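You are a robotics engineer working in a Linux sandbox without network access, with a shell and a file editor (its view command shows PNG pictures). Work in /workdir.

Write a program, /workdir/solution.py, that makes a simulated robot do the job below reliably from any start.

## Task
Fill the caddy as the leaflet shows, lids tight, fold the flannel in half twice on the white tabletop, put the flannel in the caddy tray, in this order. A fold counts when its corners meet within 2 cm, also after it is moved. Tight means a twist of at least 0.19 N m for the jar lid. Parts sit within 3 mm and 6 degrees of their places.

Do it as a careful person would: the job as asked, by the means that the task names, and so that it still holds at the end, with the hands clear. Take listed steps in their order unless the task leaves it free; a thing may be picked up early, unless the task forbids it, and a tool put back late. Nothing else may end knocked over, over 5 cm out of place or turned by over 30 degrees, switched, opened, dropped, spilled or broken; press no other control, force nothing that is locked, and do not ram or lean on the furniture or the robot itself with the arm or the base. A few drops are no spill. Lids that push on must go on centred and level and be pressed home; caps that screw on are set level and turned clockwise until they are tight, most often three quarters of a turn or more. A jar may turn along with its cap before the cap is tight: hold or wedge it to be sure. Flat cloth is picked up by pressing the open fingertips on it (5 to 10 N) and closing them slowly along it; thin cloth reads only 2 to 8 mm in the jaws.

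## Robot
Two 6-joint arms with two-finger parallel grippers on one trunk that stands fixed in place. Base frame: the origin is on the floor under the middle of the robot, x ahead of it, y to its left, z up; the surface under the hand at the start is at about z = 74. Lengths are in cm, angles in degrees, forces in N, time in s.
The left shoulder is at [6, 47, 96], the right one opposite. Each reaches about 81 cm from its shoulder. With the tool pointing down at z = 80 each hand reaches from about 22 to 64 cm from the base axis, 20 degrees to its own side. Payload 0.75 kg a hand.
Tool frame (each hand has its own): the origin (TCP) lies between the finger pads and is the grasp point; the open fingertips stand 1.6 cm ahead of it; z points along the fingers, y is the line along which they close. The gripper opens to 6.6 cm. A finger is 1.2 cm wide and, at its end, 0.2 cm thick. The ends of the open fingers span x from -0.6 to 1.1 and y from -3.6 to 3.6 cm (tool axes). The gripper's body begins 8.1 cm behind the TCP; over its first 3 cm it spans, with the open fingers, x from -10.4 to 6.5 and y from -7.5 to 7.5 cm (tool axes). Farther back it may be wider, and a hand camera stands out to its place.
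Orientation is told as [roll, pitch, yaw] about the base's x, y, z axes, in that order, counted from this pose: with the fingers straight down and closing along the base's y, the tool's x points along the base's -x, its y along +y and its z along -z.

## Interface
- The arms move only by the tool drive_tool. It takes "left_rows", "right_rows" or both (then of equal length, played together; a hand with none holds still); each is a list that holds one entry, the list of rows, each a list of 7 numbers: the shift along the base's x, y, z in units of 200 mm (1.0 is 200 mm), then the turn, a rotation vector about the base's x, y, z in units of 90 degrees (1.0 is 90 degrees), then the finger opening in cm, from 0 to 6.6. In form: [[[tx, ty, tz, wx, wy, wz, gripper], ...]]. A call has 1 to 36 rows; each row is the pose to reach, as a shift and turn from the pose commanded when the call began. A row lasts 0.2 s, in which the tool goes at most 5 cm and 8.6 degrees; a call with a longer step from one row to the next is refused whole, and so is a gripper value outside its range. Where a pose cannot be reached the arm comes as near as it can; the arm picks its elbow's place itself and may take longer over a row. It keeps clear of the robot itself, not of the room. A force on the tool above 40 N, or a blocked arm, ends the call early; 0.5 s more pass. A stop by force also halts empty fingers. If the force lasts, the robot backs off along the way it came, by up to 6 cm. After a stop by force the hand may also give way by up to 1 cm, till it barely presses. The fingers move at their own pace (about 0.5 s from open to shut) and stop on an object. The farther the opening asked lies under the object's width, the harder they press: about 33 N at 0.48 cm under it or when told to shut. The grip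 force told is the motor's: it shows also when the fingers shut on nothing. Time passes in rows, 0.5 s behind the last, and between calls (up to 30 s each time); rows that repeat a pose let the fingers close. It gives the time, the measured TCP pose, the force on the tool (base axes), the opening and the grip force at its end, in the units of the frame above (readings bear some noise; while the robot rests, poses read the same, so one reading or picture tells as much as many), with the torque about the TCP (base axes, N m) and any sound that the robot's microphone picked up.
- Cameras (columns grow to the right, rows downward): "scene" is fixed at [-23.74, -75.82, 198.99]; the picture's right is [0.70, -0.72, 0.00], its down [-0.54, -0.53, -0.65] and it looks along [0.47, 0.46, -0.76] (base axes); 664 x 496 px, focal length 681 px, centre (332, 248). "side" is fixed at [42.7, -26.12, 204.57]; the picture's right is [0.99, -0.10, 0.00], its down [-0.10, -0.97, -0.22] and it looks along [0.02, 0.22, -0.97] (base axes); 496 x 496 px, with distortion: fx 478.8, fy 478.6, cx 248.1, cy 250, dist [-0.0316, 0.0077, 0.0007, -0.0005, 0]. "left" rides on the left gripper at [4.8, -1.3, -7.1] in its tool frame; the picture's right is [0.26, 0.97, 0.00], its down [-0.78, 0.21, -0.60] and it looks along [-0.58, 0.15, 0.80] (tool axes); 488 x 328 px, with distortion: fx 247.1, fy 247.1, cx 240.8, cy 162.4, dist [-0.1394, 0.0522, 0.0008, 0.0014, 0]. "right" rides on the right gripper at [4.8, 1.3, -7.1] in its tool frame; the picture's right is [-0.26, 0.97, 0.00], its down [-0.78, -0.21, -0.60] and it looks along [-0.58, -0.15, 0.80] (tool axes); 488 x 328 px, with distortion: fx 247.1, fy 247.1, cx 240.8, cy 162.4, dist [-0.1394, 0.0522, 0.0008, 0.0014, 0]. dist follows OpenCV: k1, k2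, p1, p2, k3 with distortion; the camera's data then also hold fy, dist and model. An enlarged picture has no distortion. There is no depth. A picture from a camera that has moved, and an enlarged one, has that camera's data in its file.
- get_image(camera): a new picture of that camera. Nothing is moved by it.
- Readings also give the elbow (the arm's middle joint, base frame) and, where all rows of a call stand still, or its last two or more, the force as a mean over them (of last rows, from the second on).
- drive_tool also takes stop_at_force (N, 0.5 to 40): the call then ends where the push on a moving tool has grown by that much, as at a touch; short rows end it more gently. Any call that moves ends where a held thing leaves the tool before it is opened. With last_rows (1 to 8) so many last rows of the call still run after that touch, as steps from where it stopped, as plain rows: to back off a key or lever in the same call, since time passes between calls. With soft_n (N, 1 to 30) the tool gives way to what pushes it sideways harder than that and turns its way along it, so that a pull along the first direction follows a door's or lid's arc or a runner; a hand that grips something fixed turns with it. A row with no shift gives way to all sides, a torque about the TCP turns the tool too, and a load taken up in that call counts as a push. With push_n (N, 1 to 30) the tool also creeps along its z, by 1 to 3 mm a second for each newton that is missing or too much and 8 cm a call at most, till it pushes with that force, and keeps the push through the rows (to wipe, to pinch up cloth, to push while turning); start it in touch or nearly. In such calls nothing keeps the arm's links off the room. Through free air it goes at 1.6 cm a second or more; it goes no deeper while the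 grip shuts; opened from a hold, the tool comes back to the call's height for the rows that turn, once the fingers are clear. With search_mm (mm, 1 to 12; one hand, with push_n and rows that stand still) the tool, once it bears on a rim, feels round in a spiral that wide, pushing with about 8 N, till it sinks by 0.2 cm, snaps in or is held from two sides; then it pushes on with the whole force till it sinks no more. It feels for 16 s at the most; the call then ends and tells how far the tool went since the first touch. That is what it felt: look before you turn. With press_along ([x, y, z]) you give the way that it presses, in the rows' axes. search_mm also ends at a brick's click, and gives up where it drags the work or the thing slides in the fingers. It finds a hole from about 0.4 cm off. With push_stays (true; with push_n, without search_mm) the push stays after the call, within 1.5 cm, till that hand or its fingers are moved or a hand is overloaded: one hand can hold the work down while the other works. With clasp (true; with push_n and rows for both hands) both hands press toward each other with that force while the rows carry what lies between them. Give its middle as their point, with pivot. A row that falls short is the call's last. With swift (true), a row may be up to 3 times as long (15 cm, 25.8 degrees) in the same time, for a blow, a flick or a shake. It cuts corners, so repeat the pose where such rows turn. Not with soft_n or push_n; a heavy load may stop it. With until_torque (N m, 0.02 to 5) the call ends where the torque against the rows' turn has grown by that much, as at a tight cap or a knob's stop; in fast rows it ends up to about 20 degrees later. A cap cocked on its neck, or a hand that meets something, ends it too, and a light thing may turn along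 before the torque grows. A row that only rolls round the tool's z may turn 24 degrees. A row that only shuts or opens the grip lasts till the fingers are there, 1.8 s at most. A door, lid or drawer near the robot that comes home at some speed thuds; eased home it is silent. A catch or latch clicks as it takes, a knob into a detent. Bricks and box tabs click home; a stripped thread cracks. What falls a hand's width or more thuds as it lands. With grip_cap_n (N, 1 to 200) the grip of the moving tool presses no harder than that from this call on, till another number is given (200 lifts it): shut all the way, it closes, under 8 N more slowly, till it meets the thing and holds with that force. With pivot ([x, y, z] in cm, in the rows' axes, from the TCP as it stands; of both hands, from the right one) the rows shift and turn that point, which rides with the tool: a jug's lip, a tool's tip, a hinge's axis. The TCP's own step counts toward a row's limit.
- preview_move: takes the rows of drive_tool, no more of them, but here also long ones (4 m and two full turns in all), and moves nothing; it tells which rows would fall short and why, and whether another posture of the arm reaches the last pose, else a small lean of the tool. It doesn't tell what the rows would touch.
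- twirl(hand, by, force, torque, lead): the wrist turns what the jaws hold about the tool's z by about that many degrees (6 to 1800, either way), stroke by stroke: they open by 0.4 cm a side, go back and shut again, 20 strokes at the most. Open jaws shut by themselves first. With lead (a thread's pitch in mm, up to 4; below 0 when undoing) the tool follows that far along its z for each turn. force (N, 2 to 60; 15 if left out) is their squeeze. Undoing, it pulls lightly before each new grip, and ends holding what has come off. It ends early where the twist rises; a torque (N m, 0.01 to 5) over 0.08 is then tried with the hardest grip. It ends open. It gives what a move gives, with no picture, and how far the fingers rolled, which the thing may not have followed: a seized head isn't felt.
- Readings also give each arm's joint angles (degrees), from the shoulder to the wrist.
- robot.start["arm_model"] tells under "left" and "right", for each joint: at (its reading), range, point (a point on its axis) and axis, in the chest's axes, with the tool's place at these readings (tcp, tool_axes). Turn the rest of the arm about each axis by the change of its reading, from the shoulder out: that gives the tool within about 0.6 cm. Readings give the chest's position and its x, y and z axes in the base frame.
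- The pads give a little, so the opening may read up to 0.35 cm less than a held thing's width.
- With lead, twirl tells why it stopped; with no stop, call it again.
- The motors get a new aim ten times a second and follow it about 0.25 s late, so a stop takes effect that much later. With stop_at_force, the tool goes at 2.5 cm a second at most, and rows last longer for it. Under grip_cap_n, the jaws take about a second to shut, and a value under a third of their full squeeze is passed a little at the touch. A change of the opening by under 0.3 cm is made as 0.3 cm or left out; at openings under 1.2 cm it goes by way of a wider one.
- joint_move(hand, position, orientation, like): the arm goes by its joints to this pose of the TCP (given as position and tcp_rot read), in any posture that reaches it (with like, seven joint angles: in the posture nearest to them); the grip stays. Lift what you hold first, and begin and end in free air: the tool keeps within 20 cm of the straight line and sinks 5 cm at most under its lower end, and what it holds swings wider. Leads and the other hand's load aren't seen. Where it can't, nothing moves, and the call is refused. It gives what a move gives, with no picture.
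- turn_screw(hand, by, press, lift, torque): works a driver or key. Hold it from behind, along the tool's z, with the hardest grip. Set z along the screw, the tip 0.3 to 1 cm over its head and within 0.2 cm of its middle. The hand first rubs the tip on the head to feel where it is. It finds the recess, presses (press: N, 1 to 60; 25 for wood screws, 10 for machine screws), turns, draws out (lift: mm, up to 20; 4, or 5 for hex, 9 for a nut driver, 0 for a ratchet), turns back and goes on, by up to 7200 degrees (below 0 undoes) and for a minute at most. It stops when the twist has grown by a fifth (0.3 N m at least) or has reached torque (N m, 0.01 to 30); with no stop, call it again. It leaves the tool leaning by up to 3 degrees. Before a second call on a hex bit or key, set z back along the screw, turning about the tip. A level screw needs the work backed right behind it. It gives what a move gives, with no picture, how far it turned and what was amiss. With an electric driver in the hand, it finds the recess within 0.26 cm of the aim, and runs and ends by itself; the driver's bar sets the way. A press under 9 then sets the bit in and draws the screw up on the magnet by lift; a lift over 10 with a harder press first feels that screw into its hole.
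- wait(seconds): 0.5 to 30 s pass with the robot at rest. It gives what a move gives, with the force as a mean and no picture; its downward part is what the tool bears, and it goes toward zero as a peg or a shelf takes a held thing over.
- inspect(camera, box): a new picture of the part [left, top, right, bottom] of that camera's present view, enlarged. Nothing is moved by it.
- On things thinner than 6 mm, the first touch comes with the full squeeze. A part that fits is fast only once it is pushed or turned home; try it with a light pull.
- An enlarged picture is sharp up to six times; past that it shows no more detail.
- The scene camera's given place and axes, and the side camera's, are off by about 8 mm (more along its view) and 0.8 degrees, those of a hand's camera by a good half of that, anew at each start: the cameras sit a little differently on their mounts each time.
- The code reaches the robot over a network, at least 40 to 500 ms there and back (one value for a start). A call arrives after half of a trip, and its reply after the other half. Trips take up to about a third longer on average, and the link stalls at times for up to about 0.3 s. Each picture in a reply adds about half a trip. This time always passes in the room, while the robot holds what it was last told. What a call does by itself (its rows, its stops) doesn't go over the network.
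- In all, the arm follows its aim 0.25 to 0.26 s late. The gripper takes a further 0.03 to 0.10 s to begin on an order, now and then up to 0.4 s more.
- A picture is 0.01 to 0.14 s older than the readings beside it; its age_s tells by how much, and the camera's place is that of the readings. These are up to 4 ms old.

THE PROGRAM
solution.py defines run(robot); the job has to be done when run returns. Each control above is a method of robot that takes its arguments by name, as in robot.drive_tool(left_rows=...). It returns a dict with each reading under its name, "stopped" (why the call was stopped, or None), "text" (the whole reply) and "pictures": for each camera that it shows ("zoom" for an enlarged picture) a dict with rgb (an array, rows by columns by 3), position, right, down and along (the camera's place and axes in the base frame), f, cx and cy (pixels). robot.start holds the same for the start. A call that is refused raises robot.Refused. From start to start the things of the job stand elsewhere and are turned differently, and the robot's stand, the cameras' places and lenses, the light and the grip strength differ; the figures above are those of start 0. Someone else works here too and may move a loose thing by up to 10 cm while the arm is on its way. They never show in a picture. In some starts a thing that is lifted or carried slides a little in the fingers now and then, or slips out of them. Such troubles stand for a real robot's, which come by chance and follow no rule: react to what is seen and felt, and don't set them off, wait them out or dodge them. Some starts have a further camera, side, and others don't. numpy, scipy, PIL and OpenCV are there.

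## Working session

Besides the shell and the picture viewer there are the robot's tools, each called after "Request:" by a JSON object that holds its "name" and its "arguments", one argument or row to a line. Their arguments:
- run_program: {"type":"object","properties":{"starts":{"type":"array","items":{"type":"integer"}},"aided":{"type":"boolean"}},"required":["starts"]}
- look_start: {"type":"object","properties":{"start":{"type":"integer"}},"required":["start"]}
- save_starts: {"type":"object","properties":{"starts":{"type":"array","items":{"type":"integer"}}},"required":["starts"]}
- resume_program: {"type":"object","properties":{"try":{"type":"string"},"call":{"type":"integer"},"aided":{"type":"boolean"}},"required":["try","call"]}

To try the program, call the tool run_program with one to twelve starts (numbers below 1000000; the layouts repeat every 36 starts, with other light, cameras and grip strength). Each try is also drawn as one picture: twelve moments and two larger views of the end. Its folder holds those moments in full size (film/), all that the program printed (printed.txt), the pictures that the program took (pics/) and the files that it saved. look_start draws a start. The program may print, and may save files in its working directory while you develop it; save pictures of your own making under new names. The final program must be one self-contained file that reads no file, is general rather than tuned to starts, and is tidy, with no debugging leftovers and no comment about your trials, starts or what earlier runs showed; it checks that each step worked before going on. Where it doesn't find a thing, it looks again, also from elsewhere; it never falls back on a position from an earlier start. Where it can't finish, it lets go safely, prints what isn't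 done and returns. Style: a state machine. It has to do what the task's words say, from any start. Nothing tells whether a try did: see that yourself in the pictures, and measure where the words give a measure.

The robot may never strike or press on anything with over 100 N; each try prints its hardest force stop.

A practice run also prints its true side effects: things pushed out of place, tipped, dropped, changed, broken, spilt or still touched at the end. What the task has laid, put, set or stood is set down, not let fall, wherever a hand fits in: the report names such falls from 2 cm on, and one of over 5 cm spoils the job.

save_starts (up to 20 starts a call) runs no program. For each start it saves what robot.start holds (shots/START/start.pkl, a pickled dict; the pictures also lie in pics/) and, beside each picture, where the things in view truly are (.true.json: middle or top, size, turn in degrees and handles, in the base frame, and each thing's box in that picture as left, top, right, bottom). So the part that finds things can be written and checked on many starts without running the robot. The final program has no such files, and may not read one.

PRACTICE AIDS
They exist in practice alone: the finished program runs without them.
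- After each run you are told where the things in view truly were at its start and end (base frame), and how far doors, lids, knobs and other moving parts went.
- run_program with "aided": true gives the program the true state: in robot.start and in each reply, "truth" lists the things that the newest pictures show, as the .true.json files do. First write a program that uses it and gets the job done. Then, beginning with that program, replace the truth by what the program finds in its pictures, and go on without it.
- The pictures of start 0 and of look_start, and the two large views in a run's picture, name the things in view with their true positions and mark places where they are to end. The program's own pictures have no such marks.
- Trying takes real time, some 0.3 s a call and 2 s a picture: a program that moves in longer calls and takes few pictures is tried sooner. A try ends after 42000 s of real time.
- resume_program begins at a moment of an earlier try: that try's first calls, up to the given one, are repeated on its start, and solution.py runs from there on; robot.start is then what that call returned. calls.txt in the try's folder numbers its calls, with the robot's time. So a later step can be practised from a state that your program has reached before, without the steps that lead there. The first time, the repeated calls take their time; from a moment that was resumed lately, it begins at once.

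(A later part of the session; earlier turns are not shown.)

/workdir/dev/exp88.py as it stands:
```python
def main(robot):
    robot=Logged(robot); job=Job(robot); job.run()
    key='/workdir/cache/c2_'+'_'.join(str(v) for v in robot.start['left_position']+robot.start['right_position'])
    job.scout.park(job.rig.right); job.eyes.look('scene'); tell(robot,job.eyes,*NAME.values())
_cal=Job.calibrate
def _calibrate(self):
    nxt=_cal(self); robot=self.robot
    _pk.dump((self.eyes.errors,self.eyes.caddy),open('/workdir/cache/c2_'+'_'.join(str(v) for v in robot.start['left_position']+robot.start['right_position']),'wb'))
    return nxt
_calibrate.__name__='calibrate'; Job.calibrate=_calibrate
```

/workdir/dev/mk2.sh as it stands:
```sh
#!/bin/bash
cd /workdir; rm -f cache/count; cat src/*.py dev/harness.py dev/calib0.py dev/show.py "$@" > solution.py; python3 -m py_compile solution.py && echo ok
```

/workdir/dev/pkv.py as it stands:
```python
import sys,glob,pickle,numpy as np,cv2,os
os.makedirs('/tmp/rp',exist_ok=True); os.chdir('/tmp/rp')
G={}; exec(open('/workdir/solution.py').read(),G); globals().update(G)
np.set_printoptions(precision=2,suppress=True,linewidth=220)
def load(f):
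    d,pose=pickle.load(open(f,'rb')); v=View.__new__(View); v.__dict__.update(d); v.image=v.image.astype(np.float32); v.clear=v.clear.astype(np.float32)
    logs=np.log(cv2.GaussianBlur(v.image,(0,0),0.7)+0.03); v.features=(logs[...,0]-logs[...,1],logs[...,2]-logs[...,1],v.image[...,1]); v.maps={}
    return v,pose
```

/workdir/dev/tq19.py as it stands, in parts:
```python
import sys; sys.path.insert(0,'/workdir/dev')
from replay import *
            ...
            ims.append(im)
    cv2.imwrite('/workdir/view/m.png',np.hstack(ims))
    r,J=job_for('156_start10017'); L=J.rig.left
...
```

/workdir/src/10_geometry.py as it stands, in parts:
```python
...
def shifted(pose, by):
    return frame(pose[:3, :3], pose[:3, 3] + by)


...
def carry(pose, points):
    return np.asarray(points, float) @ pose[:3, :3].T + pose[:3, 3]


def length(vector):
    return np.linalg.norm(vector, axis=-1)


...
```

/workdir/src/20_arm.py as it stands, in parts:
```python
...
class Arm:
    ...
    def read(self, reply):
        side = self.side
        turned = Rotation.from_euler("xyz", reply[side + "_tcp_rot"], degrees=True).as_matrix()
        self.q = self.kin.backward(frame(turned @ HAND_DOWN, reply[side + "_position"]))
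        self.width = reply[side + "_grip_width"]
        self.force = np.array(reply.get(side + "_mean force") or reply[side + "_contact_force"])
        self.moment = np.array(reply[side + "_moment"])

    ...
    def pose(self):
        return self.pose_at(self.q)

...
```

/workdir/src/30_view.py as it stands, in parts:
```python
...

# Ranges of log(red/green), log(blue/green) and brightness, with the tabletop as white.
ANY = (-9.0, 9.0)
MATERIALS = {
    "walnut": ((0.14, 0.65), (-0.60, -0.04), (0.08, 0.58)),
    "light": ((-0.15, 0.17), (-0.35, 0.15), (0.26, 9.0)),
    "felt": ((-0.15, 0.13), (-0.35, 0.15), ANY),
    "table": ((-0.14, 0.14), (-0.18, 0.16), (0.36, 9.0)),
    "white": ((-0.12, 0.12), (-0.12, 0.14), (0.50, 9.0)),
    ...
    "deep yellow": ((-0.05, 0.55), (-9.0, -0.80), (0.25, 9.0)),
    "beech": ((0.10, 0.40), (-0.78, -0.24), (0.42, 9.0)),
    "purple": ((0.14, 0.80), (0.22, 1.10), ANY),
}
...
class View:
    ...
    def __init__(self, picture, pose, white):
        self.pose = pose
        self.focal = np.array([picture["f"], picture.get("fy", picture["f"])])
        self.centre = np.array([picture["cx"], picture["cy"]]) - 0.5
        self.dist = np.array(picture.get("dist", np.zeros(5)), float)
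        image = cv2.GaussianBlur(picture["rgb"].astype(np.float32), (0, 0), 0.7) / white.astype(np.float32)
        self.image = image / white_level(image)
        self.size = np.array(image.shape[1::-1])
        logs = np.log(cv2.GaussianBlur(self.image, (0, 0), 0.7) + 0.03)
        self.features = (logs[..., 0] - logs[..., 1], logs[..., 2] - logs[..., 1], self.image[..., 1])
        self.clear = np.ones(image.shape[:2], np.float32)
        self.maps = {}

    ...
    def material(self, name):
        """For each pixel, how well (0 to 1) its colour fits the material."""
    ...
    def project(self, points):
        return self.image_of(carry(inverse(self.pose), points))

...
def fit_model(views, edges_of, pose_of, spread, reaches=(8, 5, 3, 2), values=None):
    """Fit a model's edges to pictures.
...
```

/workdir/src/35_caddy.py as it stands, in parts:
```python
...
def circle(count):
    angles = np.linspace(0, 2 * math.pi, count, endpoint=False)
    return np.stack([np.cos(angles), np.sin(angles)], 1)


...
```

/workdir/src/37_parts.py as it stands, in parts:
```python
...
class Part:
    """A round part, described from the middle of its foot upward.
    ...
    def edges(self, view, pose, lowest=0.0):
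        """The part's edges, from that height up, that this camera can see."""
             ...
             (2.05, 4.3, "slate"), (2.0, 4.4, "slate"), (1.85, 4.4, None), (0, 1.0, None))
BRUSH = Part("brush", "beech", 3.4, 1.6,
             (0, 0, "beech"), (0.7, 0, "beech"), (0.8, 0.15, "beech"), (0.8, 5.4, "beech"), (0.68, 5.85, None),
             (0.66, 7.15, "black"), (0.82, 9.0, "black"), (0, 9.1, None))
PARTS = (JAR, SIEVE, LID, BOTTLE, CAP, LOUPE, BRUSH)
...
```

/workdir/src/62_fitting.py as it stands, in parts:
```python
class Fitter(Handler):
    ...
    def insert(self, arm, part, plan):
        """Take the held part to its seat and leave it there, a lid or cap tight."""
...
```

```bash
cd /workdir && python3 - <<'E'
import re
p='src/30_view.py'; s=open(p).read()
s=s.replace('''    "beech": ((0.10, 0.40), (-0.78, -0.24), (0.42, 9.0)),
''','''    "beech": ((0.10, 0.40), (-0.78, -0.255), (0.10, 9.0)),
    "lit beech": ((0.10, 0.40), (-0.78, -0.24), (0.42, 9.0)),
''')
open(p,'w').write(s)
p='src/37_parts.py'; s=open(p).read()
s=s.replace('Part("brush", "beech"','Part("brush", "lit beech"')
open(p,'w').write(s)
E
dev/mk2.sh dev/exp88.py; cat > dev/tq20.py <<'E'
import sys; sys.path.insert(0,'/workdir/dev')
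from pkv import *
new=MATERIALS['beech']; old=MATERIALS['lit beech']
for kind in ('pick','hold','done'):
  R=[]
  for f in sorted(glob.glob('/workdir/runs/14[567]_*/*%s_brush.pk'%kind)+glob.glob('/workdir/runs/156_*/*%s_brush.pk'%kind)):
    r=[]
    for m in (old,new):
        MATERIALS['beech']=m; v,P=load(f)
        fit=fit_model([v],lambda *s: BRUSH.edges(*s,2.16*(kind=='done')),lambda x: shifted(P,x),[.3,.3,.3],(9,6,4,3,2))
        r.append((fit.support,fit.count,v.project(fit.pose[:3,3])))
    R.append([r[0][0],r[1][0],r[0][1],r[1][1],*(r[1][2]-r[0][2])])
    if R[-1][1]<.6 or length(np.array(R[-1][4:]))>1.5: print(f[-36:],np.array(R[-1]))
  R=np.array(R); print(kind,len(R),R.mean(0),R.std(0),R.min(0))
E
python3 dev/tq20.py; python3 dev/tq19.py | head -8
```

```text
ok
runs/145_start3601/061_pick_brush.pk [ 0.67  0.59 57.   50.   -0.16 -0.19]
runs/145_start3605/061_pick_brush.pk [ 0.4   0.4  32.   32.    0.   -0.05]
runs/145_start3614/085_pick_brush.pk [ 0.56  0.52 49.   46.   -0.01  0.02]
runs/145_start3620/058_pick_brush.pk [ 0.61  0.54 53.   47.   -0.36 -0.25]
runs/145_start3625/062_pick_brush.pk [ 0.4   0.41 34.   35.    0.22 -0.39]
runs/146_start3601/064_pick_brush.pk [ 0.64  0.52 55.   45.   -0.16 -0.18]
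runs/146_start3609/067_pick_brush.pk [ 0.59  0.45 51.   39.   -0.06 -0.08]
runs/146_start3609/070_pick_brush.pk [ 0.55  0.57 47.   49.    0.06  0.49]
runs/146_start3624/058_pick_brush.pk [ 0.63  0.48 54.   41.    0.04  0.14]
runs/146_start3624/061_pick_brush.pk [ 0.67  0.54 58.   47.   -0.04 -0.24]
runs/146_start3629/061_pick_brush.pk [ 0.67  0.57 58.   49.    0.01  0.04]
runs/146_start3629/064_pick_brush.pk [ 0.7   0.53 60.   46.   -0.06 -0.13]
runs/146_start3630/058_pick_brush.pk [ 0.63  0.6  53.   50.   -0.01  0.16]
runs/146_start3631/058_pick_brush.pk [ 0.25  0.24 21.   20.    0.03  0.07]
runs/146_start3631/062_pick_brush.pk [ 0.38  0.3  33.   26.    0.5  -1.19]
runs/146_start3631/069_pick_brush.pk [ 0.11  0.09  9.    8.   -0.14 -0.08]
runs/147_start7203/058_pick_brush.pk [ 0.4   0.34 34.   29.    0.01 -0.03]
runs/147_start7203/061_pick_brush.pk [ 0.64  0.58 57.   52.    0.03 -0.05]
runs/147_start7204/058_pick_brush.pk [ 0.62  0.59 53.   51.   -0.04  0.06]
runs/147_start7213/062_pick_brush.pk [ 0.62  0.56 52.   47.   -0.04  0.09]
runs/147_start7217/061_pick_brush.pk [ 0.48  0.44 41.   37.   -0.04 -0.04]
runs/147_start7217/064_pick_brush.pk [ 0.69  0.57 61.   50.   -0.1  -0.15]
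runs/147_start7232/058_pick_brush.pk [ 0.39  0.38 33.   32.   -0.04 -0.33]
runs/147_start7235/058_pick_brush.pk [ 0.52  0.44 45.   38.    0.04  0.22]
uns/156_start10008/061_pick_brush.pk [ 0.67  0.55 56.   46.   -0.02  0.05]
uns/156_start10011/072_pick_brush.pk [ 0.51  0.55 44.   47.    0.22 -0.26]
uns/156_start10013/065_pick_brush.pk [ 0.36  0.34 30.   28.   -0.    0.01]
uns/156_start10015/061_pick_brush.pk [ 0.55  0.6  46.   50.    0.03 -0.04]
uns/156_start10015/064_pick_brush.pk [ 0.64  0.59 56.   52.    0.02  0.23]
pick 81 [ 0.65  0.61 56.23 52.75  0.   -0.02] [ 0.14  0.13 11.81 11.41  0.09  0.19] [ 0.11  0.09  9.    8.   -0.36 -1.19]
runs/145_start3605/062_hold_brush.pk [ 0.05  0.41  1.    9.   -1.04 -0.46]
runs/145_start3605/063_hold_brush.pk [ 0.73  0.33 16.    7.   -0.01  0.09]
runs/147_start7213/064_hold_brush.pk [ 0.62  0.81 15.   21.   -0.09 -2.05]
uns/156_start10013/067_hold_brush.pk [ 0.62  0.38 13.    8.   -2.4   0.14]
uns/156_start10015/069_hold_brush.pk [ 0.25  0.88  5.   15.   -0.52  5.03]
uns/156_start10015/071_hold_brush.pk [ 0.08  0.08  2.    2.   -1.86 -0.51]
uns/156_start10015/073_hold_brush.pk [0.03 0.03 1.   1.   0.   0.  ]
uns/156_start10015/075_hold_brush.pk [0. 0. 0. 0. 0. 0.]
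hold 208 [ 0.83  0.93 22.67 25.3  -0.01 -0.01] [0.21 0.14 6.39 4.9  0.26 0.41] [ 0.    0.    0.    0.   -2.4  -2.05]
runs/146_start3609/075_done_brush.pk [ 0.59  0.59 35.   35.    0.02 -0.03]
runs/146_start3615/070_done_brush.pk [ 0.54  0.59 32.   35.    0.02 -0.07]
runs/147_start7212/066_done_brush.pk [ 0.51  0.59 31.   36.    0.04 -0.09]
runs/147_start7232/066_done_brush.pk [ 0.53  0.56 31.   33.    0.03 -0.11]
uns/156_start10015/077_done_brush.pk [ 0.27  0.27 17.   17.    0.22  0.43]
uns/156_start10017/069_done_brush.pk [ 0.53  0.58 33.   36.    0.02 -0.04]
done 39 [ 0.65  0.75 39.92 45.85  0.01 -0.04] [0.12 0.13 7.56 8.06 0.06 0.1 ] [ 0.27  0.27 17.   17.   -0.13 -0.3 ]
hold brush 1.45 [-0.19 -0.1  -0.36  0.46 -1.51] [0.12 0.05 0.23 0.61 1.68] 0.91 21
hold brush 1.45 [ 0.03 -0.01 -0.04 -0.03 -0.01] [0.11 0.05 0.23 0.62 1.7 ] 0.83 19
hold brush 1.45 [ 0.02  0.   -0.04 -0.04  0.02] [0.11 0.05 0.23 0.62 1.7 ] 0.91 21
swing brush [0.02] 0.91 21 [[-8.0, 0.0], [-6.0, 0.0], [-0.1, 3.9], [-0.0, 4.2], [0.0, 4.2], [0.1, 4.2], [2.4, 0.9], [5.8, 0.3], [8.0, 0.0]]
swing brush [-3.9] 0.75 15 [[-8.3, 0.1], [-4.5, 1.7], [-4.2, 2.6], [-3.9, 2.9], [-2.0, 0.7], [2.1, 0.0], [4.0, 0.0], [6.0, 0.1], [8.0, 0.0]]
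swing brush [-14.93] 0.29 4 [[-8.1, 0.1], [-6.0, 0.0], [-4.0, 0.0], [-2.0, 0.0], [0.0, 0.0], [2.0, 0.0], [4.0, 0.0], [6.0, 0.0], [8.0, 0.0]]
the brush has shifted in the fingers
/082_left.json None
```

```bash
cd /workdir && cat > dev/tq21.py <<'E'
import sys; sys.path.insert(0,'/workdir/dev')
from pkv import *
ims=[]
for f in sys.argv[2:]:
    v,P=load('/workdir/runs/'+f+'.pk'); part=[p for p in PARTS if f.endswith(p.name)][0]
    uv=v.project(carry(P,part.edges(v,P).points)); c=(uv.min(0)+uv.max(0))/2; h=(uv.max(0)-uv.min(0)).max()*.65
    M=np.array([[130/h,0,130-c[0]*130/h],[0,130/h,130-c[1]*130/h]]); col=[]
    for im in ((np.clip(v.image,0,1)**.8*255).astype(np.uint8)[:,:,::-1],cv2.cvtColor((255*v.material(sys.argv[1])*(.5+.5*v.clear)).astype(np.uint8),cv2.COLOR_GRAY2BGR)):
        im=cv2.warpAffine(im,M,(260,260),flags=cv2.INTER_CUBIC)
        for u in uv@M[:,:2].T+M[:,2]: cv2.circle(im,tuple(u.round().astype(int)),1,(0,0,255),-1)
        col.append(im)
    ims.append(np.vstack(col))
cv2.imwrite('/workdir/view/m.png',np.hstack(ims))
E
python3 dev/tq21.py beech 145_start3605/062_hold_brush 145_start3605/063_hold_brush 156_start10013/067_hold_brush 147_start7203/058_pick_brush 156_start10013/065_pick_brush 146_start3624/058_pick_brush
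```

```text
(no output)
```

View /workdir/view/m.png

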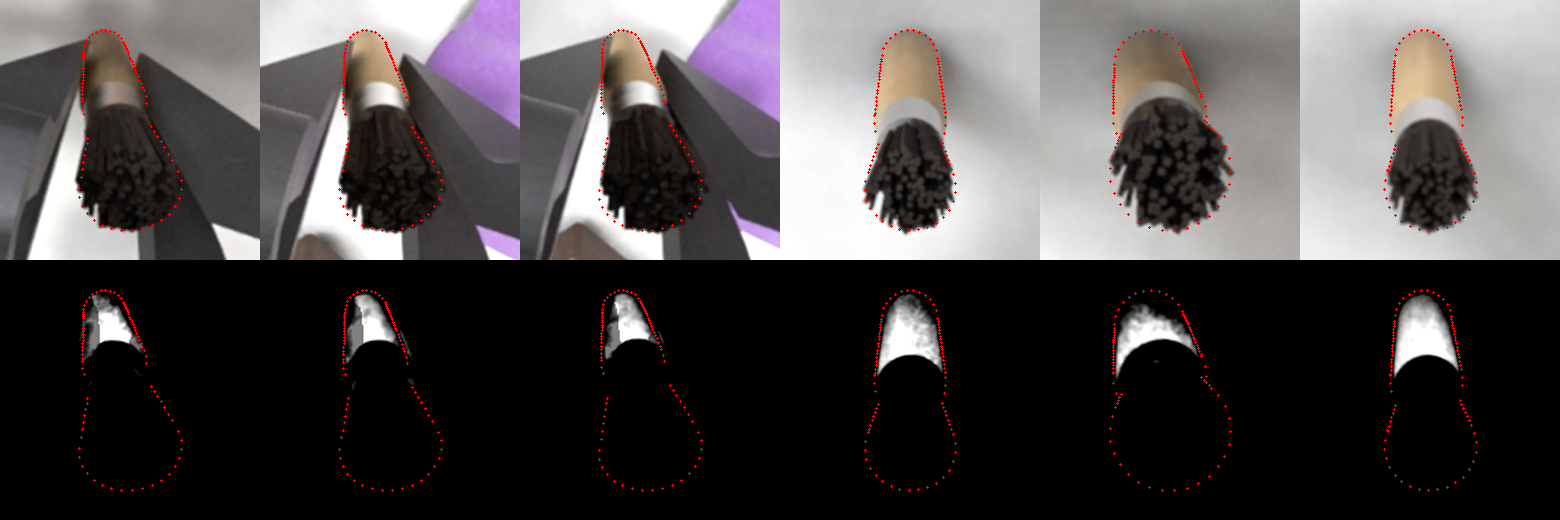

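```bash
cd /workdir && python3 - <<'E'
p='src/30_view.py'; s=open(p).read()
s=s.replace('''"beech": ((0.10, 0.40), (-0.78, -0.255), (0.10, 9.0)),''','''"beech": ((0.09, 0.40), (-0.78, -0.16), (0.10, 9.0), (-9.0, 0.0)),''')
s=s.replace('''# Ranges of log(red/green), log(blue/green) and brightness, with the tabletop as white.''','''# Ranges of log(red/green), log(blue/green), brightness and the two logs' sum, with the tabletop as white.''')
s=s.replace('''        self.features = (logs[..., 0] - logs[..., 1], logs[..., 2] - logs[..., 1], self.image[..., 1])
''','''        redness, blueness = logs[..., 0] - logs[..., 1], logs[..., 2] - logs[..., 1]
        self.features = (redness, blueness, self.image[..., 1], redness + blueness)
''')
open(p,'w').write(s)
p='dev/pkv.py'; s=open(p).read()
s=s.replace("v.image[...,1]); v.maps","v.image[...,1],logs[...,0]+logs[...,2]-2*logs[...,1]); v.maps"); open(p,'w').write(s)
E
grep -n "features" src/*; dev/mk2.sh dev/exp88.py; sed -i 's/R\[-1\]\[1\]<.6/R[-1][1]<.5/' dev/tq20.py; python3 dev/tq20.py; python3 dev/tq19.py | head -7
```

```text
src/30_view.py:71:        self.features = (redness, blueness, self.image[..., 1], redness + blueness)
src/30_view.py:83:            for feature, (low, high) in zip(self.features, MATERIALS[name]):
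ok
runs/146_start3631/058_pick_brush.pk [ 0.25  0.27 21.   23.    2.02 -1.57]
runs/146_start3631/062_pick_brush.pk [ 0.38  0.41 33.   36.   -0.07  0.12]
runs/146_start3631/069_pick_brush.pk [0.11 0.09 9.   8.   0.03 0.09]
pick 81 [ 0.65  0.76 56.23 65.36  0.06 -0.02] [ 0.14  0.11 11.81  9.97  0.25  0.3 ] [ 0.11  0.09  9.    8.   -0.12 -1.57]
runs/147_start7213/064_hold_brush.pk [ 0.62  0.88 15.   23.    0.05 -2.1 ]
uns/156_start10015/069_hold_brush.pk [ 0.25  0.88  5.   15.   -0.55  5.04]
uns/156_start10015/071_hold_brush.pk [ 0.08  0.15  2.    4.   -4.44 -0.29]
uns/156_start10015/073_hold_brush.pk [ 0.03  0.13  1.    5.   -3.42 -2.42]
uns/156_start10015/075_hold_brush.pk [0. 0. 0. 0. 0. 0.]
hold 208 [ 0.83  0.94 22.67 25.67 -0.02 -0.03] [0.21 0.11 6.39 4.21 0.42 0.44] [ 0.    0.    0.    0.   -4.44 -2.42]
uns/156_start10015/077_done_brush.pk [ 0.27  0.27 17.   17.    0.22  0.43]
done 39 [ 0.65  0.78 39.92 47.69  0.   -0.05] [0.12 0.14 7.56 8.49 0.06 0.11] [ 0.27  0.27 17.   17.   -0.15 -0.3 ]
hold brush 1.45 [-0.19 -0.11 -0.36  0.47 -1.51] [0.12 0.05 0.23 0.61 1.68] 0.91 21
hold brush 1.45 [ 0.04 -0.   -0.05 -0.04 -0.  ] [0.11 0.05 0.23 0.62 1.7 ] 0.87 20
hold brush 1.45 [ 0.02  0.   -0.04 -0.04  0.02] [0.11 0.05 0.23 0.62 1.7 ] 0.91 21
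swing brush [0.02] 0.91 21 [[-8.0, 0.0], [-6.0, 0.0], [-0.1, 4.1], [-0.0, 4.2], [0.0, 4.2], [0.1, 4.2], [2.3, 0.9], [5.6, 0.4], [9.3, 0.7]]
swing brush [-3.88] 0.75 15 [[-8.3, 0.1], [-4.5, 1.7], [-4.2, 2.3], [-3.9, 2.9], [-1.9, 0.7], [2.0, 0.1], [3.7, 0.1], [6.3, 0.1], [8.3, 0.2]]
swing brush [-14.9] 0.29 4 [[-8.2, 0.1], [-6.0, 0.0], [-4.0, 0.0], [-2.0, 0.0], [0.0, 0.0], [2.0, 0.0], [4.0, 0.0], [6.0, 0.0], [8.0, 0.0]]
the brush has shifted in the fingers
```

```bash
cd /workdir && python3 - <<'E'
import glob,re,collections,numpy as np
S=collections.defaultdict(list); N=collections.defaultdict(list)
for f in glob.glob('runs/14[567]_*/debug.txt')+glob.glob('runs/156_*/debug.txt'):
    L=open(f).read().split('\n'); n=collections.Counter()
    for i,l in enumerate(L):
        if l.startswith('enter'):
            n[l.split()[1]]+=1
            h=[x for x in L[max(0,i-4):i] if x.startswith('hold')][-1]; S[l.split()[1]].append([float(x) for x in h.split()[-2:]])
    for k,v in n.items(): N[k].append(v)
for k,v in S.items(): v=np.array(v); print(k,np.percentile(v[:,0],[0,5,50]),np.percentile(v[:,1],[0,5,50]),collections.Counter(N[k]))
E
ls dev | grep -E "^tq|^tp|^t[a-z]" | tr '\n' ' '; cat dev/tq17.py; ls shots | wc -l
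```

```text
jar [0.47 0.49 0.63] [64.  69.3 91.5] Counter({1: 38, 2: 3})
sieve [0.85 0.86 0.93] [34. 37. 41.] Counter({1: 40, 2: 1})
lid [0.88  0.917 0.97 ] [53.   54.35 59.5 ] Counter({1: 39, 2: 1, 7: 1})
bottle [0.58 0.61 0.67] [42.   43.95 51.  ] Counter({1: 40})
cap [0.86  0.949 1.   ] [16.   17.95 21.  ] Counter({1: 40})
loupe [0.22  0.285 0.73 ] [11. 14. 35.] Counter({1: 37, 2: 1, 7: 1, 5: 1})
brush [0.     0.1375 0.79  ] [ 0.    2.75 21.5 ] Counter({1: 34, 2: 2, 3: 1, 6: 1, 5: 1})
tail.py tb.py tb1.py tb2.py tb3.py tc1.py tf.py tf2.py tl1.py tl2.py tp.py tq.py tq10.py tq11.py tq12.py tq13.py tq14.py tq15.py tq16.py tq17.py tq18.py tq19.py tq2.py tq20.py tq21.py tq22.py tq23.py tq24.py tq25.py tq3.py tq4.py tq5.py tq6.py tq7.py tq8.py tq9.py tr2.py tr3.py trace.py ts.py import sys,json,glob; sys.path.insert(0,'/workdir/dev')
from mock import *
S=module(); out=[]; S.dbg=lambda *a: out.append(a) if a[0] in('TRAY','UNCURL') else None
def truth(n):
    f=(glob.glob(f'/workdir/shots/{n}/*scene*.true.json')+glob.glob(f'/workdir/shots/{n}/*/*scene*.true.json'))[0]; return {t['name']:t for t in json.load(open(f))['things']}
for k,n in enumerate(map(int,sys.argv[1:]) if len(sys.argv)>1 else range(36)):
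    m=Mock(S); J=S.Job(m); T=truth(n); c=T['caddy']; J.eyes.caddy=S.table_pose(*c['centre'][:2],c['yaw']); J.bench.seated=list(S.PARTS); F=J.folder; out.clear(); s='%2d'%n
    F.check_layers=lambda *a:None; F.look_down=lambda arm,o,*a:o; S.spy_stow=S.spy_slide=S.spy_fold=lambda *a:None; low=[9,9,9]; drv=m.drive_tool; ob=J.bench.obstacles()
    def d(**kw):
        r=drv(**kw); low[:]=np.minimum(low,[min(S.carry(P,PTS)[:,2].min() for P in m.P.values())-74,min(S.hand_gap(S.carry(S.inverse(P),ob),6) for P in m.P.values()),min(J.bench.room_gap(P) for P in m.P.values())]); return r
    m.drive_tool=d
    try:
        C=np.array(T['flannel']['own_corners']); C[:,2]=74.1; a=F.sheet_place(); F.spread(S.Outline(C),a); st=F.fold_sheet(a); b=F.strip_place(); s+=' B %.1f'%b.middle[1]; J.scout.park(J.rig.right); F.turn_strip(st,b); J.scout.park(J.rig.right); J.scout.park(J.rig.left); p=F.fold_strip(b); s+=' E %.1f'%(p.middle[0]+7.4); p=S.Outline.placed(p.middle[0]+1,p.middle[1]+1,8,14.85,14.85); g=F.packet_place(p); s+=' P %s'%('stay' if g is p else S.table_values(g.pose).round()); g is p or F.slide_packet(p,g); w,t=F.tray_track(F.take_up(g)); J.scout.travel(J.rig.right,S.shifted(t[0],3*S.UP),99); F.uncurl(J.rig.right,S.shifted(t[0],3*S.UP)); F.lay({J.rig.right:t},w)
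    except S.Trouble as e: s+=' !! '+str(e)
    print(s,[np.round(x).astype(int).tolist() for a in out for x in a[1:]],'body/obst/room',np.round(low,1))
63
```

```bash
cd /workdir && cat src/70_outline.py src/72_touch.py
```

```text
# ---------------------------------------------------------------- the flannel's outline

SHEET = 29.7
NEAR, RIGHT, FAR, LEFT = range(4)


class Outline:
    """The flannel seen from above: its near left, near right, far right and far left corner.

    Once it is folded, the side that counts as near is the one with the last fold.
    """

    def __init__(self, corners):
        self.corners = corners
        self.middle = at_height(corners.mean(0), TABLE_Z)
        self.forward = unit(corners[2] + corners[3] - corners[0] - corners[1])
        self.pose = frame(rot_z(heading(self.forward)), self.middle)
        self.sides = length(corners - np.roll(corners, -1, axis=0))
        self.depth, self.width = self.sides[[RIGHT, LEFT]].mean(), self.sides[[NEAR, FAR]].mean()

    @staticmethod
    def placed(x, y, yaw, depth, width):
        corners = [(a * depth / 2, b * width / 2, 0.2) for a, b in ((-1, 1), (-1, -1), (1, -1), (1, 1))]
        return Outline(carry(table_pose(x, y, yaw), corners))

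    @property
    def folds(self):
        return int(self.depth < 0.72 * SHEET) + int(self.width < 0.72 * SHEET)

    @property
    def even(self):
        """Whether the sides are as long as they are when the corners of each fold meet."""
        return self.folds == 0 or all(-2.8 < side - SHEET / 2 < 2.0 for side in np.sort(self.sides)[:2 * self.folds])

    @property
    def border(self):
        return np.linspace(self.corners, np.roll(self.corners, -1, axis=0), 12).reshape(-1, 3)

    def inward(self, side):
        return np.cross(UP, unit(self.corners[(side + 1) % 4] - self.corners[side]))

    def spot(self, side, inset):
        """The point that far inward of a side's middle."""
        middle = (self.corners[side] + self.corners[(side + 1) % 4]) / 2
        return at_height(middle, TABLE_Z) + inset * self.inward(side)

    def lies_as(self, other, shift=1.5, turning=4.0):
        return length(self.middle - other.middle) < shift and angle_between(self.forward, other.forward) < turning


def cloth_border(view, z):
    """Points on the flannel's border, as far as the picture shows it, taken to lie at height z."""
    mask = ((view.material("purple") > 0.5) & (view.clear > 0)).astype(np.uint8)
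    mask = cv2.morphologyEx(mask, cv2.MORPH_OPEN, np.ones((3, 3), np.uint8))
    contours = cv2.findContours(mask, cv2.RETR_EXTERNAL, cv2.CHAIN_APPROX_NONE)[0]
    contours = [c[:, 0].astype(float) for c in contours if cv2.contourArea(c) > 0.002 * mask.size]
    if not contours:
        return np.zeros((0, 3))
    uv = np.vstack(contours)
    normals = np.vstack([unit(np.roll(c, -4, axis=0) - np.roll(c, 4, axis=0))[:, ::-1] * [-1, 1] for c in contours])
    offsets = np.arange(-5.0, 5.1, 0.5)
    line = uv[:, None] + offsets[:, None] * normals[:, None]
    tint = sample(view.image[..., 2] - view.image[..., 1], line)
    inside, outside = tint[:, :3].mean(1), tint[:, -3:].mean(1)
    share = np.clip((tint - outside[:, None]) / np.maximum(inside - outside, 1e-3)[:, None], 0, 1)
    uv = uv + (0.5 * share.sum(1) - 5.25)[:, None] * normals
    good = (sample(view.clear, line).min(1) > 0.99) & (inside - outside > 0.05)
    points = view.on_level(uv[good], z)
    return points[(length(points - view.eye) < 2.6 * (view.eye[2] - z)) & (points[:, 0] < 74.0)]


def box_around(points, forward):
    """The smallest rectangle around the points: near left, near right, far right and far left corner."""
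    box = cv2.boxPoints(cv2.minAreaRect(points[:, :2].astype(np.float32))).astype(float)
    box = np.column_stack([box, np.full(4, points[0, 2])])
    turns = [wrap(heading(corner - box.mean(0)) - heading(forward)) for corner in box]
    box = box[np.argsort(turns)]
    return min((np.roll(box, k, axis=0) for k in range(4)), key=lambda c: -unit(c[2] + c[3] - c[0] - c[1]) @ forward)


def fit_sides(corners, points, reaches=(2.0, 0.8, 0.4)):
    """Move each side of a quadrilateral onto the points near it.

    Returns the new corners and, for each side, the share of its length that is seen in place.
    """
    for reach in reaches:
        lines, seen = [], []
        for a, b in zip(corners, np.roll(corners, -1, axis=0)):
            out = np.cross(unit(b - a), UP)
            part, off = (points - a) @ (b - a) / length(b - a) ** 2, (points - a) @ out
            near = (np.abs(part - 0.5) < 0.47) & (np.abs(off) < reach)
            terms, ends = np.column_stack([1 - part, part])[near], np.zeros(2)
            for _ in range(4):
                weighted = terms.T / (1 + ((off[near] - terms @ ends) / (reach / 3)) ** 2)
                ends = np.linalg.solve(weighted @ terms + [[0.21, -0.2], [-0.2, 0.21]], weighted @ off[near])
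            lines.append(np.cross([*(a + ends[0] * out)[:2], 1.0], [*(b + ends[1] * out)[:2], 1.0]))
            seen.append(len(set((part[near] * 16).astype(int))) / 16)
        meets = np.cross(np.roll(lines, 1, axis=0), lines)
        corners = np.column_stack([meets[:, :2] / meets[:, 2:], corners[:, 2]])
    return corners, np.array(seen)
# ---------------------------------------------------------------- fingertips on cloth

def fingertips_at(rotation, point):
    return frame(rotation, point - rotation @ TIP)


def resting_at(rotation, point):
    """The hand's pose with the lower edge of its fingertips on the point's level."""
    return fingertips_at(rotation, point + 0.6 * abs(rotation[2, 0]) * UP)


def spatula_at(way, point, width, lean):
    """The hand lies low, pointing along a way, with its lower fingertip at the point."""
    rotation = hand_rotation(heading(way) + math.pi / 2, math.radians(lean), heading(way))
    return fingertips_at(rotation, point + (width / 2 + 0.15) * rotation[:, 1] * np.sign(rotation[2, 1]))


def between(knots, counts):
    """Even steps from each knot to the next, so many each time; the last knot is the last step."""
    return np.vstack([np.linspace(a, b, count, endpoint=False) for a, b, count in zip(knots, knots[1:], counts)]
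                     + [knots[-1]])


def lay_track(rotation, end, way, knots, counts):
    """Poses that lay hanging cloth along a way, so many from each knot (distance before the end, height, lean) on."""
    return [fingertips_at(turn(np.cross(-way, UP) * math.radians(lean)) @ rotation, end - before * way + height * UP)
            for before, height, lean in between(knots, counts)]


def jaws_on(layers):
    """The least and the most that the jaws read on so many layers lying flat."""
    return 0.03 + 0.055 * layers, 0.28 + 0.05 * layers


class Toucher:
    """Finds the flannel, and lands on it, drags, pinches and lays it."""

    MARGINS = ((36, 1.5), (30, 0.8), (20, 0.3))

    def __init__(self, rig, eyes, bench, scout):
        self.rig, self.eyes, self.bench, self.scout = rig, eyes, bench, scout

    def border_from_above(self, places, level):
        points = [np.zeros((0, 3))]
        for x, y in places:
            arms = self.rig.arms if y > -6 else self.rig.arms[::-1]
            view = self.scout.overlook(arms[0], x, y, 30.0) or self.scout.overlook(arms[1], x, y, 30.0)
            if view:
                points.append(cloth_border(view, level))
        return np.vstack(points)

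    def find(self, expected, level=TABLE_Z + 0.2):
        """The flannel's outline; it is looked for where it is expected, then all over the table."""
        guess, seen = expected, 0.0
        for attempt in range(4):
            (x, y), reach = guess.middle[:2], np.ptp(guess.corners[:, 0]) / 2
            places = [(x - 1, y)] if reach < 10 and not attempt else [(x - 0.7 * reach, y), (x + 0.55 * reach, y)]
            points = self.border_from_above(places, level)
            if len(points) < 60 or attempt == 2:
                points = self.border_from_above([(30, 12), (43, 12), (55, 12), (40, 38), (42, -22)], level)
            if len(points) >= 60:
                corners, seen = fit_sides(box_around(points, expected.forward), points)
                guess = Outline(corners)
                spy_outline(self, guess, seen, points)  #dbg
                if seen.min() > 0.3 and seen.mean() > 0.68 and guess.sides.min() > 0.4 * SHEET:
                    return guess
        raise Trouble("the flannel's outline is not in sight")

    def look_down(self, arm, outline, sides, depth=SHEET):
        """The outline, corrected by what the hand's camera shows of these sides, within that depth of the first."""
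        points = cloth_border(self.eyes.look(arm.side), outline.corners[0, 2])
        points = points[(points - outline.spot(sides[0], 0.0)) @ outline.inward(sides[0]) < depth]
        corners, seen = fit_sides(outline.corners, points, (3.5, 2.0, 0.8, 0.4))
        dbg('DOWN', arm.side, seen, length(corners - outline.corners))  #dbg
        if seen[list(sides)].min() < 0.06:
            raise Trouble("the flannel is not where it was")
        return Outline(corners)

    def fits(self, poses, cloth, elbow, gap):
        """Whether the hands reach their poses ({arm: poses}), and they and the cloth's points keep clear of things."""
        obstacles, to_caddy = self.bench.obstacles(), inverse(self.eyes.caddy)
        return (all((np.abs(carry(to_caddy, point)[:2]) - CADDY_HALF).max() > gap / 2 for point in cloth)
                and all(arm.reaches(pose, elbow, 125.0) for arm in poses for pose in poses[arm])
                and all(hand_gap(carry(inverse(pose), obstacles), 6.0) > gap
                        and self.bench.room_gap(pose) > -4 * (pose[0, 3] > 45) for arm in poses for pose in poses[arm]))

    def first_fit(self, options, demands, purpose, margins=MARGINS):
        """The first option with room for the hands and the cloth; demands(option) gives their poses and points."""
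        for elbow, gap in margins:
            for option in options:
                if self.fits(*demands(option), elbow, gap):
                    return option
        raise Trouble(f"there is no room to {purpose}")

    def come_over(self, goals, grip=None):
        """Bring the hands to poses above the flannel, passing over the caddy's things."""
        rig = self.rig
        if len(goals) == 1:
            self.scout.park(rig.other(*goals))
        low = {arm: shifted(arm.pose, (Scout.TRAVEL_Z - arm.place[2]) * UP) for arm in goals
               if arm.place[2] < Scout.TRAVEL_Z - 1}
        if low:
            rig.move_all(low)
        rig.move_all({arm: shifted(pose, max(Scout.TRAVEL_Z - pose[2, 3], 0) * UP) for arm, pose in goals.items()},
                     4.0, grip)

    def land(self, places, width, force, pulls=None):
        """Set the open fingertips down at their places ({arm: (rotation, point)}) and bear on them.

        Returns the commands that keep up the force, and the points touched.
        """
        rig = self.rig
        poses = {arm: resting_at(*place) for arm, place in places.items()}
        rig.move_all({arm: shifted(pose, 2.5 * UP) for arm, pose in poses.items()}, grip=width)
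        rig.move_all({arm: shifted(pose, 0.9 * UP) for arm, pose in poses.items()}, 1.0)
        for height in (0.8, 0.7, 0.6):
            if max(length((arm.place - pose[:3, 3])[:2]) for arm, pose in poses.items()) > 0.07:
                rig.follow({arm: arm.line(shifted(pose, height * UP), 1.0, least=3) for arm, pose in poses.items()})
        paths = {arm: arm.line(pose, 0.3, least=3) for arm, pose in poses.items()}
        down = {arm: arm.commands(path) for arm, path in paths.items()}
        self.play({arm: rows + [arm.pressing(rows[-1], f) for f in (2, 4, 5)] for arm, rows in down.items()})
        touched, commands = {}, {}
        for arm, (rotation, point) in places.items():
            point = at_height(point, arm.lowest)
            touched[arm] = point + (pulls[arm] if pulls else 0)
            here, there = (arm.joints_for(resting_at(rotation, p)) for p in (point, touched[arm]))
            middle, half = arm.slack(here)
            base = here + middle + half * np.sign(paths[arm][-1] - paths[arm][0])
            commands[arm] = [arm.pressing(base + (there - here) * part, f)
                             for part, f in ((0.5, 5), (1, 5), (1, (5 + force) / 2), (1, force))]
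        self.play(commands)
        return {arm: rows[-1] for arm, rows in commands.items()}, touched

    def play(self, commands, grips=None):
        stop = self.rig.play(commands, grips)
        if stop:
            raise Trouble(stop)

    def shut(self, hold, rows=2):
        """Close the fingers slowly, each step taking that many rows, while the arms keep their commands."""
        for _ in range(4):
            widths = {arm: np.append(np.repeat(np.arange(min(arm.grip, arm.width + 0.1) - 0.33, 0.2, -0.33), rows),
                                     [0.0] * 3) for arm in hold}
            count = max(len(some) for some in widths.values())
            if not self.rig.play({arm: [hold[arm]] * count for arm in hold}, widths):
                return

    def rise(self, hold, height):
        """Ease the force off and lift the hands straight up."""
        paths = {arm: arm.commands(arm.line(shifted(arm.pose, (height + 0.1) * UP), max(0.4, height / 4), least=3))
                 for arm in hold}
        self.play({arm: list(np.linspace(hold[arm], path[0], 4)[1:-1]) + path for arm, path in paths.items()})

    def spatula(self, way, point, width, lean):
        """The low-lying hand's pose, steeper than that lean where the robot's own platform is close behind it."""
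        while lean > 30 and self.bench.room_gap(spatula_at(way, at_height(point - 0.4 * way, TABLE_Z), width, lean)) < -8:
            lean -= 1
        return spatula_at(way, point, width, lean)

    def slip_under(self, arm, way, points, width, lean, force=0.0):
        """Slide the lower fingertip along the table through the points, and close on the cloth that lies on it."""
        rig = self.rig

        def pose(point, z, opening=width, leaning=lean):
            return self.spatula(way, at_height(point, z), opening, leaning)

        rig.move(arm, pose(points[0], TABLE_Z + 8, leaning=lean - 6), pose(points[0], TABLE_Z + 1.2), grip=width)
        rig.follow({arm: arm.line(pose(points[0], TABLE_Z + 0.6), 1.0, least=3)})
        rig.press(arm, pose(points[0], TABLE_Z - 0.15), 4.0, 0.3)
        level = arm.lowest
        steps = between(points, np.ceil(length(np.diff(points, axis=0)) / 0.42).astype(int))
        commands = arm.commands([arm.joints_for(pose(step, level)) for step in steps])
        forces = np.interp((steps - steps[0]) @ way, (2.0, 3.5), (force, -1.0))
        stop = rig.play({arm: [arm.pressing(*row) for row in zip(commands, forces)] + commands[-1:]})
        dbg('SLID', arm.side, arm.force, pose(points[-1], level)[:3, 3] - arm.place)  #dbg
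        spy_slide(self, arm)  #dbg
        if stop or length(pose(points[-1], level)[:3, 3] - arm.place) > 2.0:
            raise Trouble("the fingertip does not slide on the table")
        parts = np.linspace(1, 0, 9)[1:]
        commands = arm.commands([arm.joints_for(pose(points[-1], level + 0.45 - 0.3 * part, part * width,
                                                     49 + (lean - 49) * part)) for part in parts])
        if rig.play({arm: commands + commands[-1:] * 2}, {arm: parts * width}):
            self.shut({arm: commands[-1]})
        dbg('SCOOP', arm.side, level - TABLE_Z, arm.width)  #dbg

    def flatten_grip(self, arm, way, layers):
        """Where the fold stands curled up between the jaws, open them a little to let it unroll, and close again."""
        for _ in range(3):
            if arm.width > jaws_on(layers)[1] - 0.02:
                self.rig.move(arm, shifted(arm.pose, 0.7 * UP), pace=1.0, touching=True)
                self.rig.set_grip(arm, 1.6, 4)
                self.rig.move(arm, shifted(arm.pose, -0.4 * way), pace=1.0, touching=True)
                self.shut({arm: arm.q + arm.lag}, 1)
                dbg('AGAIN', arm.side, arm.width)  #dbg

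    @staticmethod
    def check_layers(layers, *arms):
        least, most = jaws_on(layers)
        if not all(least < arm.width < most for arm in arms):
            raise Trouble("the fingers do not hold the flannel as meant")

    def drag(self, outline, goal, hands, width, stretch=0.0):
        """Slide the flannel to a goal; hands: {arm: (x, y, yaw, lean)} in the flannel's own axes."""
        begin, end = table_values(outline.pose), table_values(goal.pose)
        end[2] = begin[2] + math.degrees(wrap(math.radians(end[2] - begin[2])))

        def track(arm, option, count, level=outline.corners[0, 2]):
            (x, y, yaw, lean), (twist, more, share) = hands[arm], option
            rotation = hand_rotation(math.radians(yaw + twist), math.radians(lean + more))
            return [table_pose(*(begin + (end - begin) * part))
                    @ resting_at(rotation, np.array([x, share * y + np.sign(y) * stretch * part, level - TABLE_Z]))
                    for part in np.linspace(0, 1, count)]

        def effort(option):
            return abs(option[0]) / 30 + option[1] / 10 + 6 * (1 - option[2])

        options = list(itertools.product((0, -25, 25, -50, 50, -90, 90), (0, 10, 20, 30), (1.0, 0.65)))
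        tracks = [{option: track(arm, option, 5) for option in options} for arm in hands]
        usable = [[option for option in options if self.fits({arm: some[option]}, [], *self.MARGINS[-1])]
                  for arm, some in zip(hands, tracks)]
        choices = ([some[option] for some, option in zip(tracks, choice)] + [choice] for choice in
                   sorted(itertools.product(*usable), key=lambda choice: sum(map(effort, choice))))
        choices = [choice for choice in itertools.islice(choices, 400) if len(hands) == 1 or all(
            hand_gap(carry(inverse(one) @ other, HAND_SKIN), width) > 1.0 for one, other in zip(*choice[:2]))]
        chosen = dict(zip(hands, self.first_fit(choices, lambda choice: (dict(zip(hands, choice)), []),
                                                "drag the flannel")[-1]))
        dbg('DRAG', begin, end, list(chosen.values()))  #dbg
        first = {arm: track(arm, option, 1)[0] for arm, option in chosen.items()}
        self.come_over(first, width)
        _, touched = self.land({arm: (pose[:3, :3], at_height(carry(pose, TIP), outline.corners[0, 2]))
                                for arm, pose in first.items()}, width, 5.0)
        count = 8 + int(length(end[:2] - begin[:2]) / 1.5 + abs(end[2] - begin[2]) / 7)
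        commands = {arm: [arm.pressing(command, 4.5) for command in
                          arm.commands([arm.joints_for(pose) for pose in track(arm, option, count, touched[arm][2])])]
                    for arm, option in chosen.items()}
        self.play(commands)
        self.rise({arm: rows[-1] for arm, rows in commands.items()}, 4.0)

    def strip_off(self, arm, middle):
        """Draw the part in a hand off the flannel, which the other hand holds back in case it clings."""
        other, way = self.rig.other(arm), unit(at_height(arm.place, TABLE_Z) - middle)
        outward = other.bearing(middle)
        places = [(hand_rotation(outward + twist, math.radians(15), outward), middle - back * toward(outward))
                  for back in (0, 3, 6, 9) for twist in np.radians([0, -30, 30])]
        places = [place for place in places
                  if hand_gap(carry(inverse(resting_at(*place)) @ arm.pose, HAND_SKIN), Arm.OPEN) > 4.0]
        place = self.first_fit(places, lambda place: ({other: [resting_at(*place)]}, []), "hold the flannel back")
        self.scout.travel(other, shifted(resting_at(*place), 5 * UP))
        hold, _ = self.land({other: place}, 4.0, 16.0)
        self.rig.move(arm, shifted(arm.pose, 0.6 * UP), shifted(arm.pose, 1.5 * UP + 4 * way), pace=0.6, touching=True)
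        spy_strip(self, arm)  #dbg
        self.rise(hold, 5.0)
        self.scout.park(other)

    def lay(self, tracks, way):
        """Lay what hangs from the hands along their tracks, open the fingers and lift them off."""
        rig = self.rig
        rig.follow({arm: arm.line(track[0], 1.5) + [arm.joints_for(pose) for pose in track]
                    for arm, track in tracks.items()})
        widths = [1, 2, 3, 4, 5, 6, 6]
        rig.play({arm: arm.commands([arm.joints_for(shifted(track[-1], width * (0.1 * UP + 0.35 * way)))
                                     for width in widths]) for arm, track in tracks.items()},
                 dict.fromkeys(tracks, widths))
        rig.move_all({arm: shifted(arm.pose, 7 * UP + 1.5 * way) for arm in tracks}, 1.5)

    def put_down(self):
        """Lower cloth that is still in the fingers onto what lies below, let go and draw the fingers out."""
        holding = [arm for arm in self.rig.arms if arm.grip < 0.5]
        if holding:
            over_caddy = min((np.abs(carry(inverse(self.eyes.caddy), arm.tip)[:2]) - CADDY_HALF).max()
                             for arm in holding) < 8
            drop = max(min(arm.tip[2] for arm in holding) - TABLE_Z - (4.0 if over_caddy else 1.0), 0)
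            self.rig.play({arm: arm.commands(arm.line(shifted(arm.pose, -drop * UP), 1.2)) for arm in holding},
                          stop_at_force=15)
            self.rig.play({arm: [arm.q + arm.lag] * 3 for arm in holding}, dict.fromkeys(holding, [0.7, 1.4, 2.0]))
        low = [arm for arm in self.rig.arms if arm.tip[2] < TABLE_Z + 5]
        if low:
            self.rig.move_all({arm: shifted(arm.pose, 2.2 * UP - 4 * arm.pose[:3, 2]) for arm in low}, 1.0)
```

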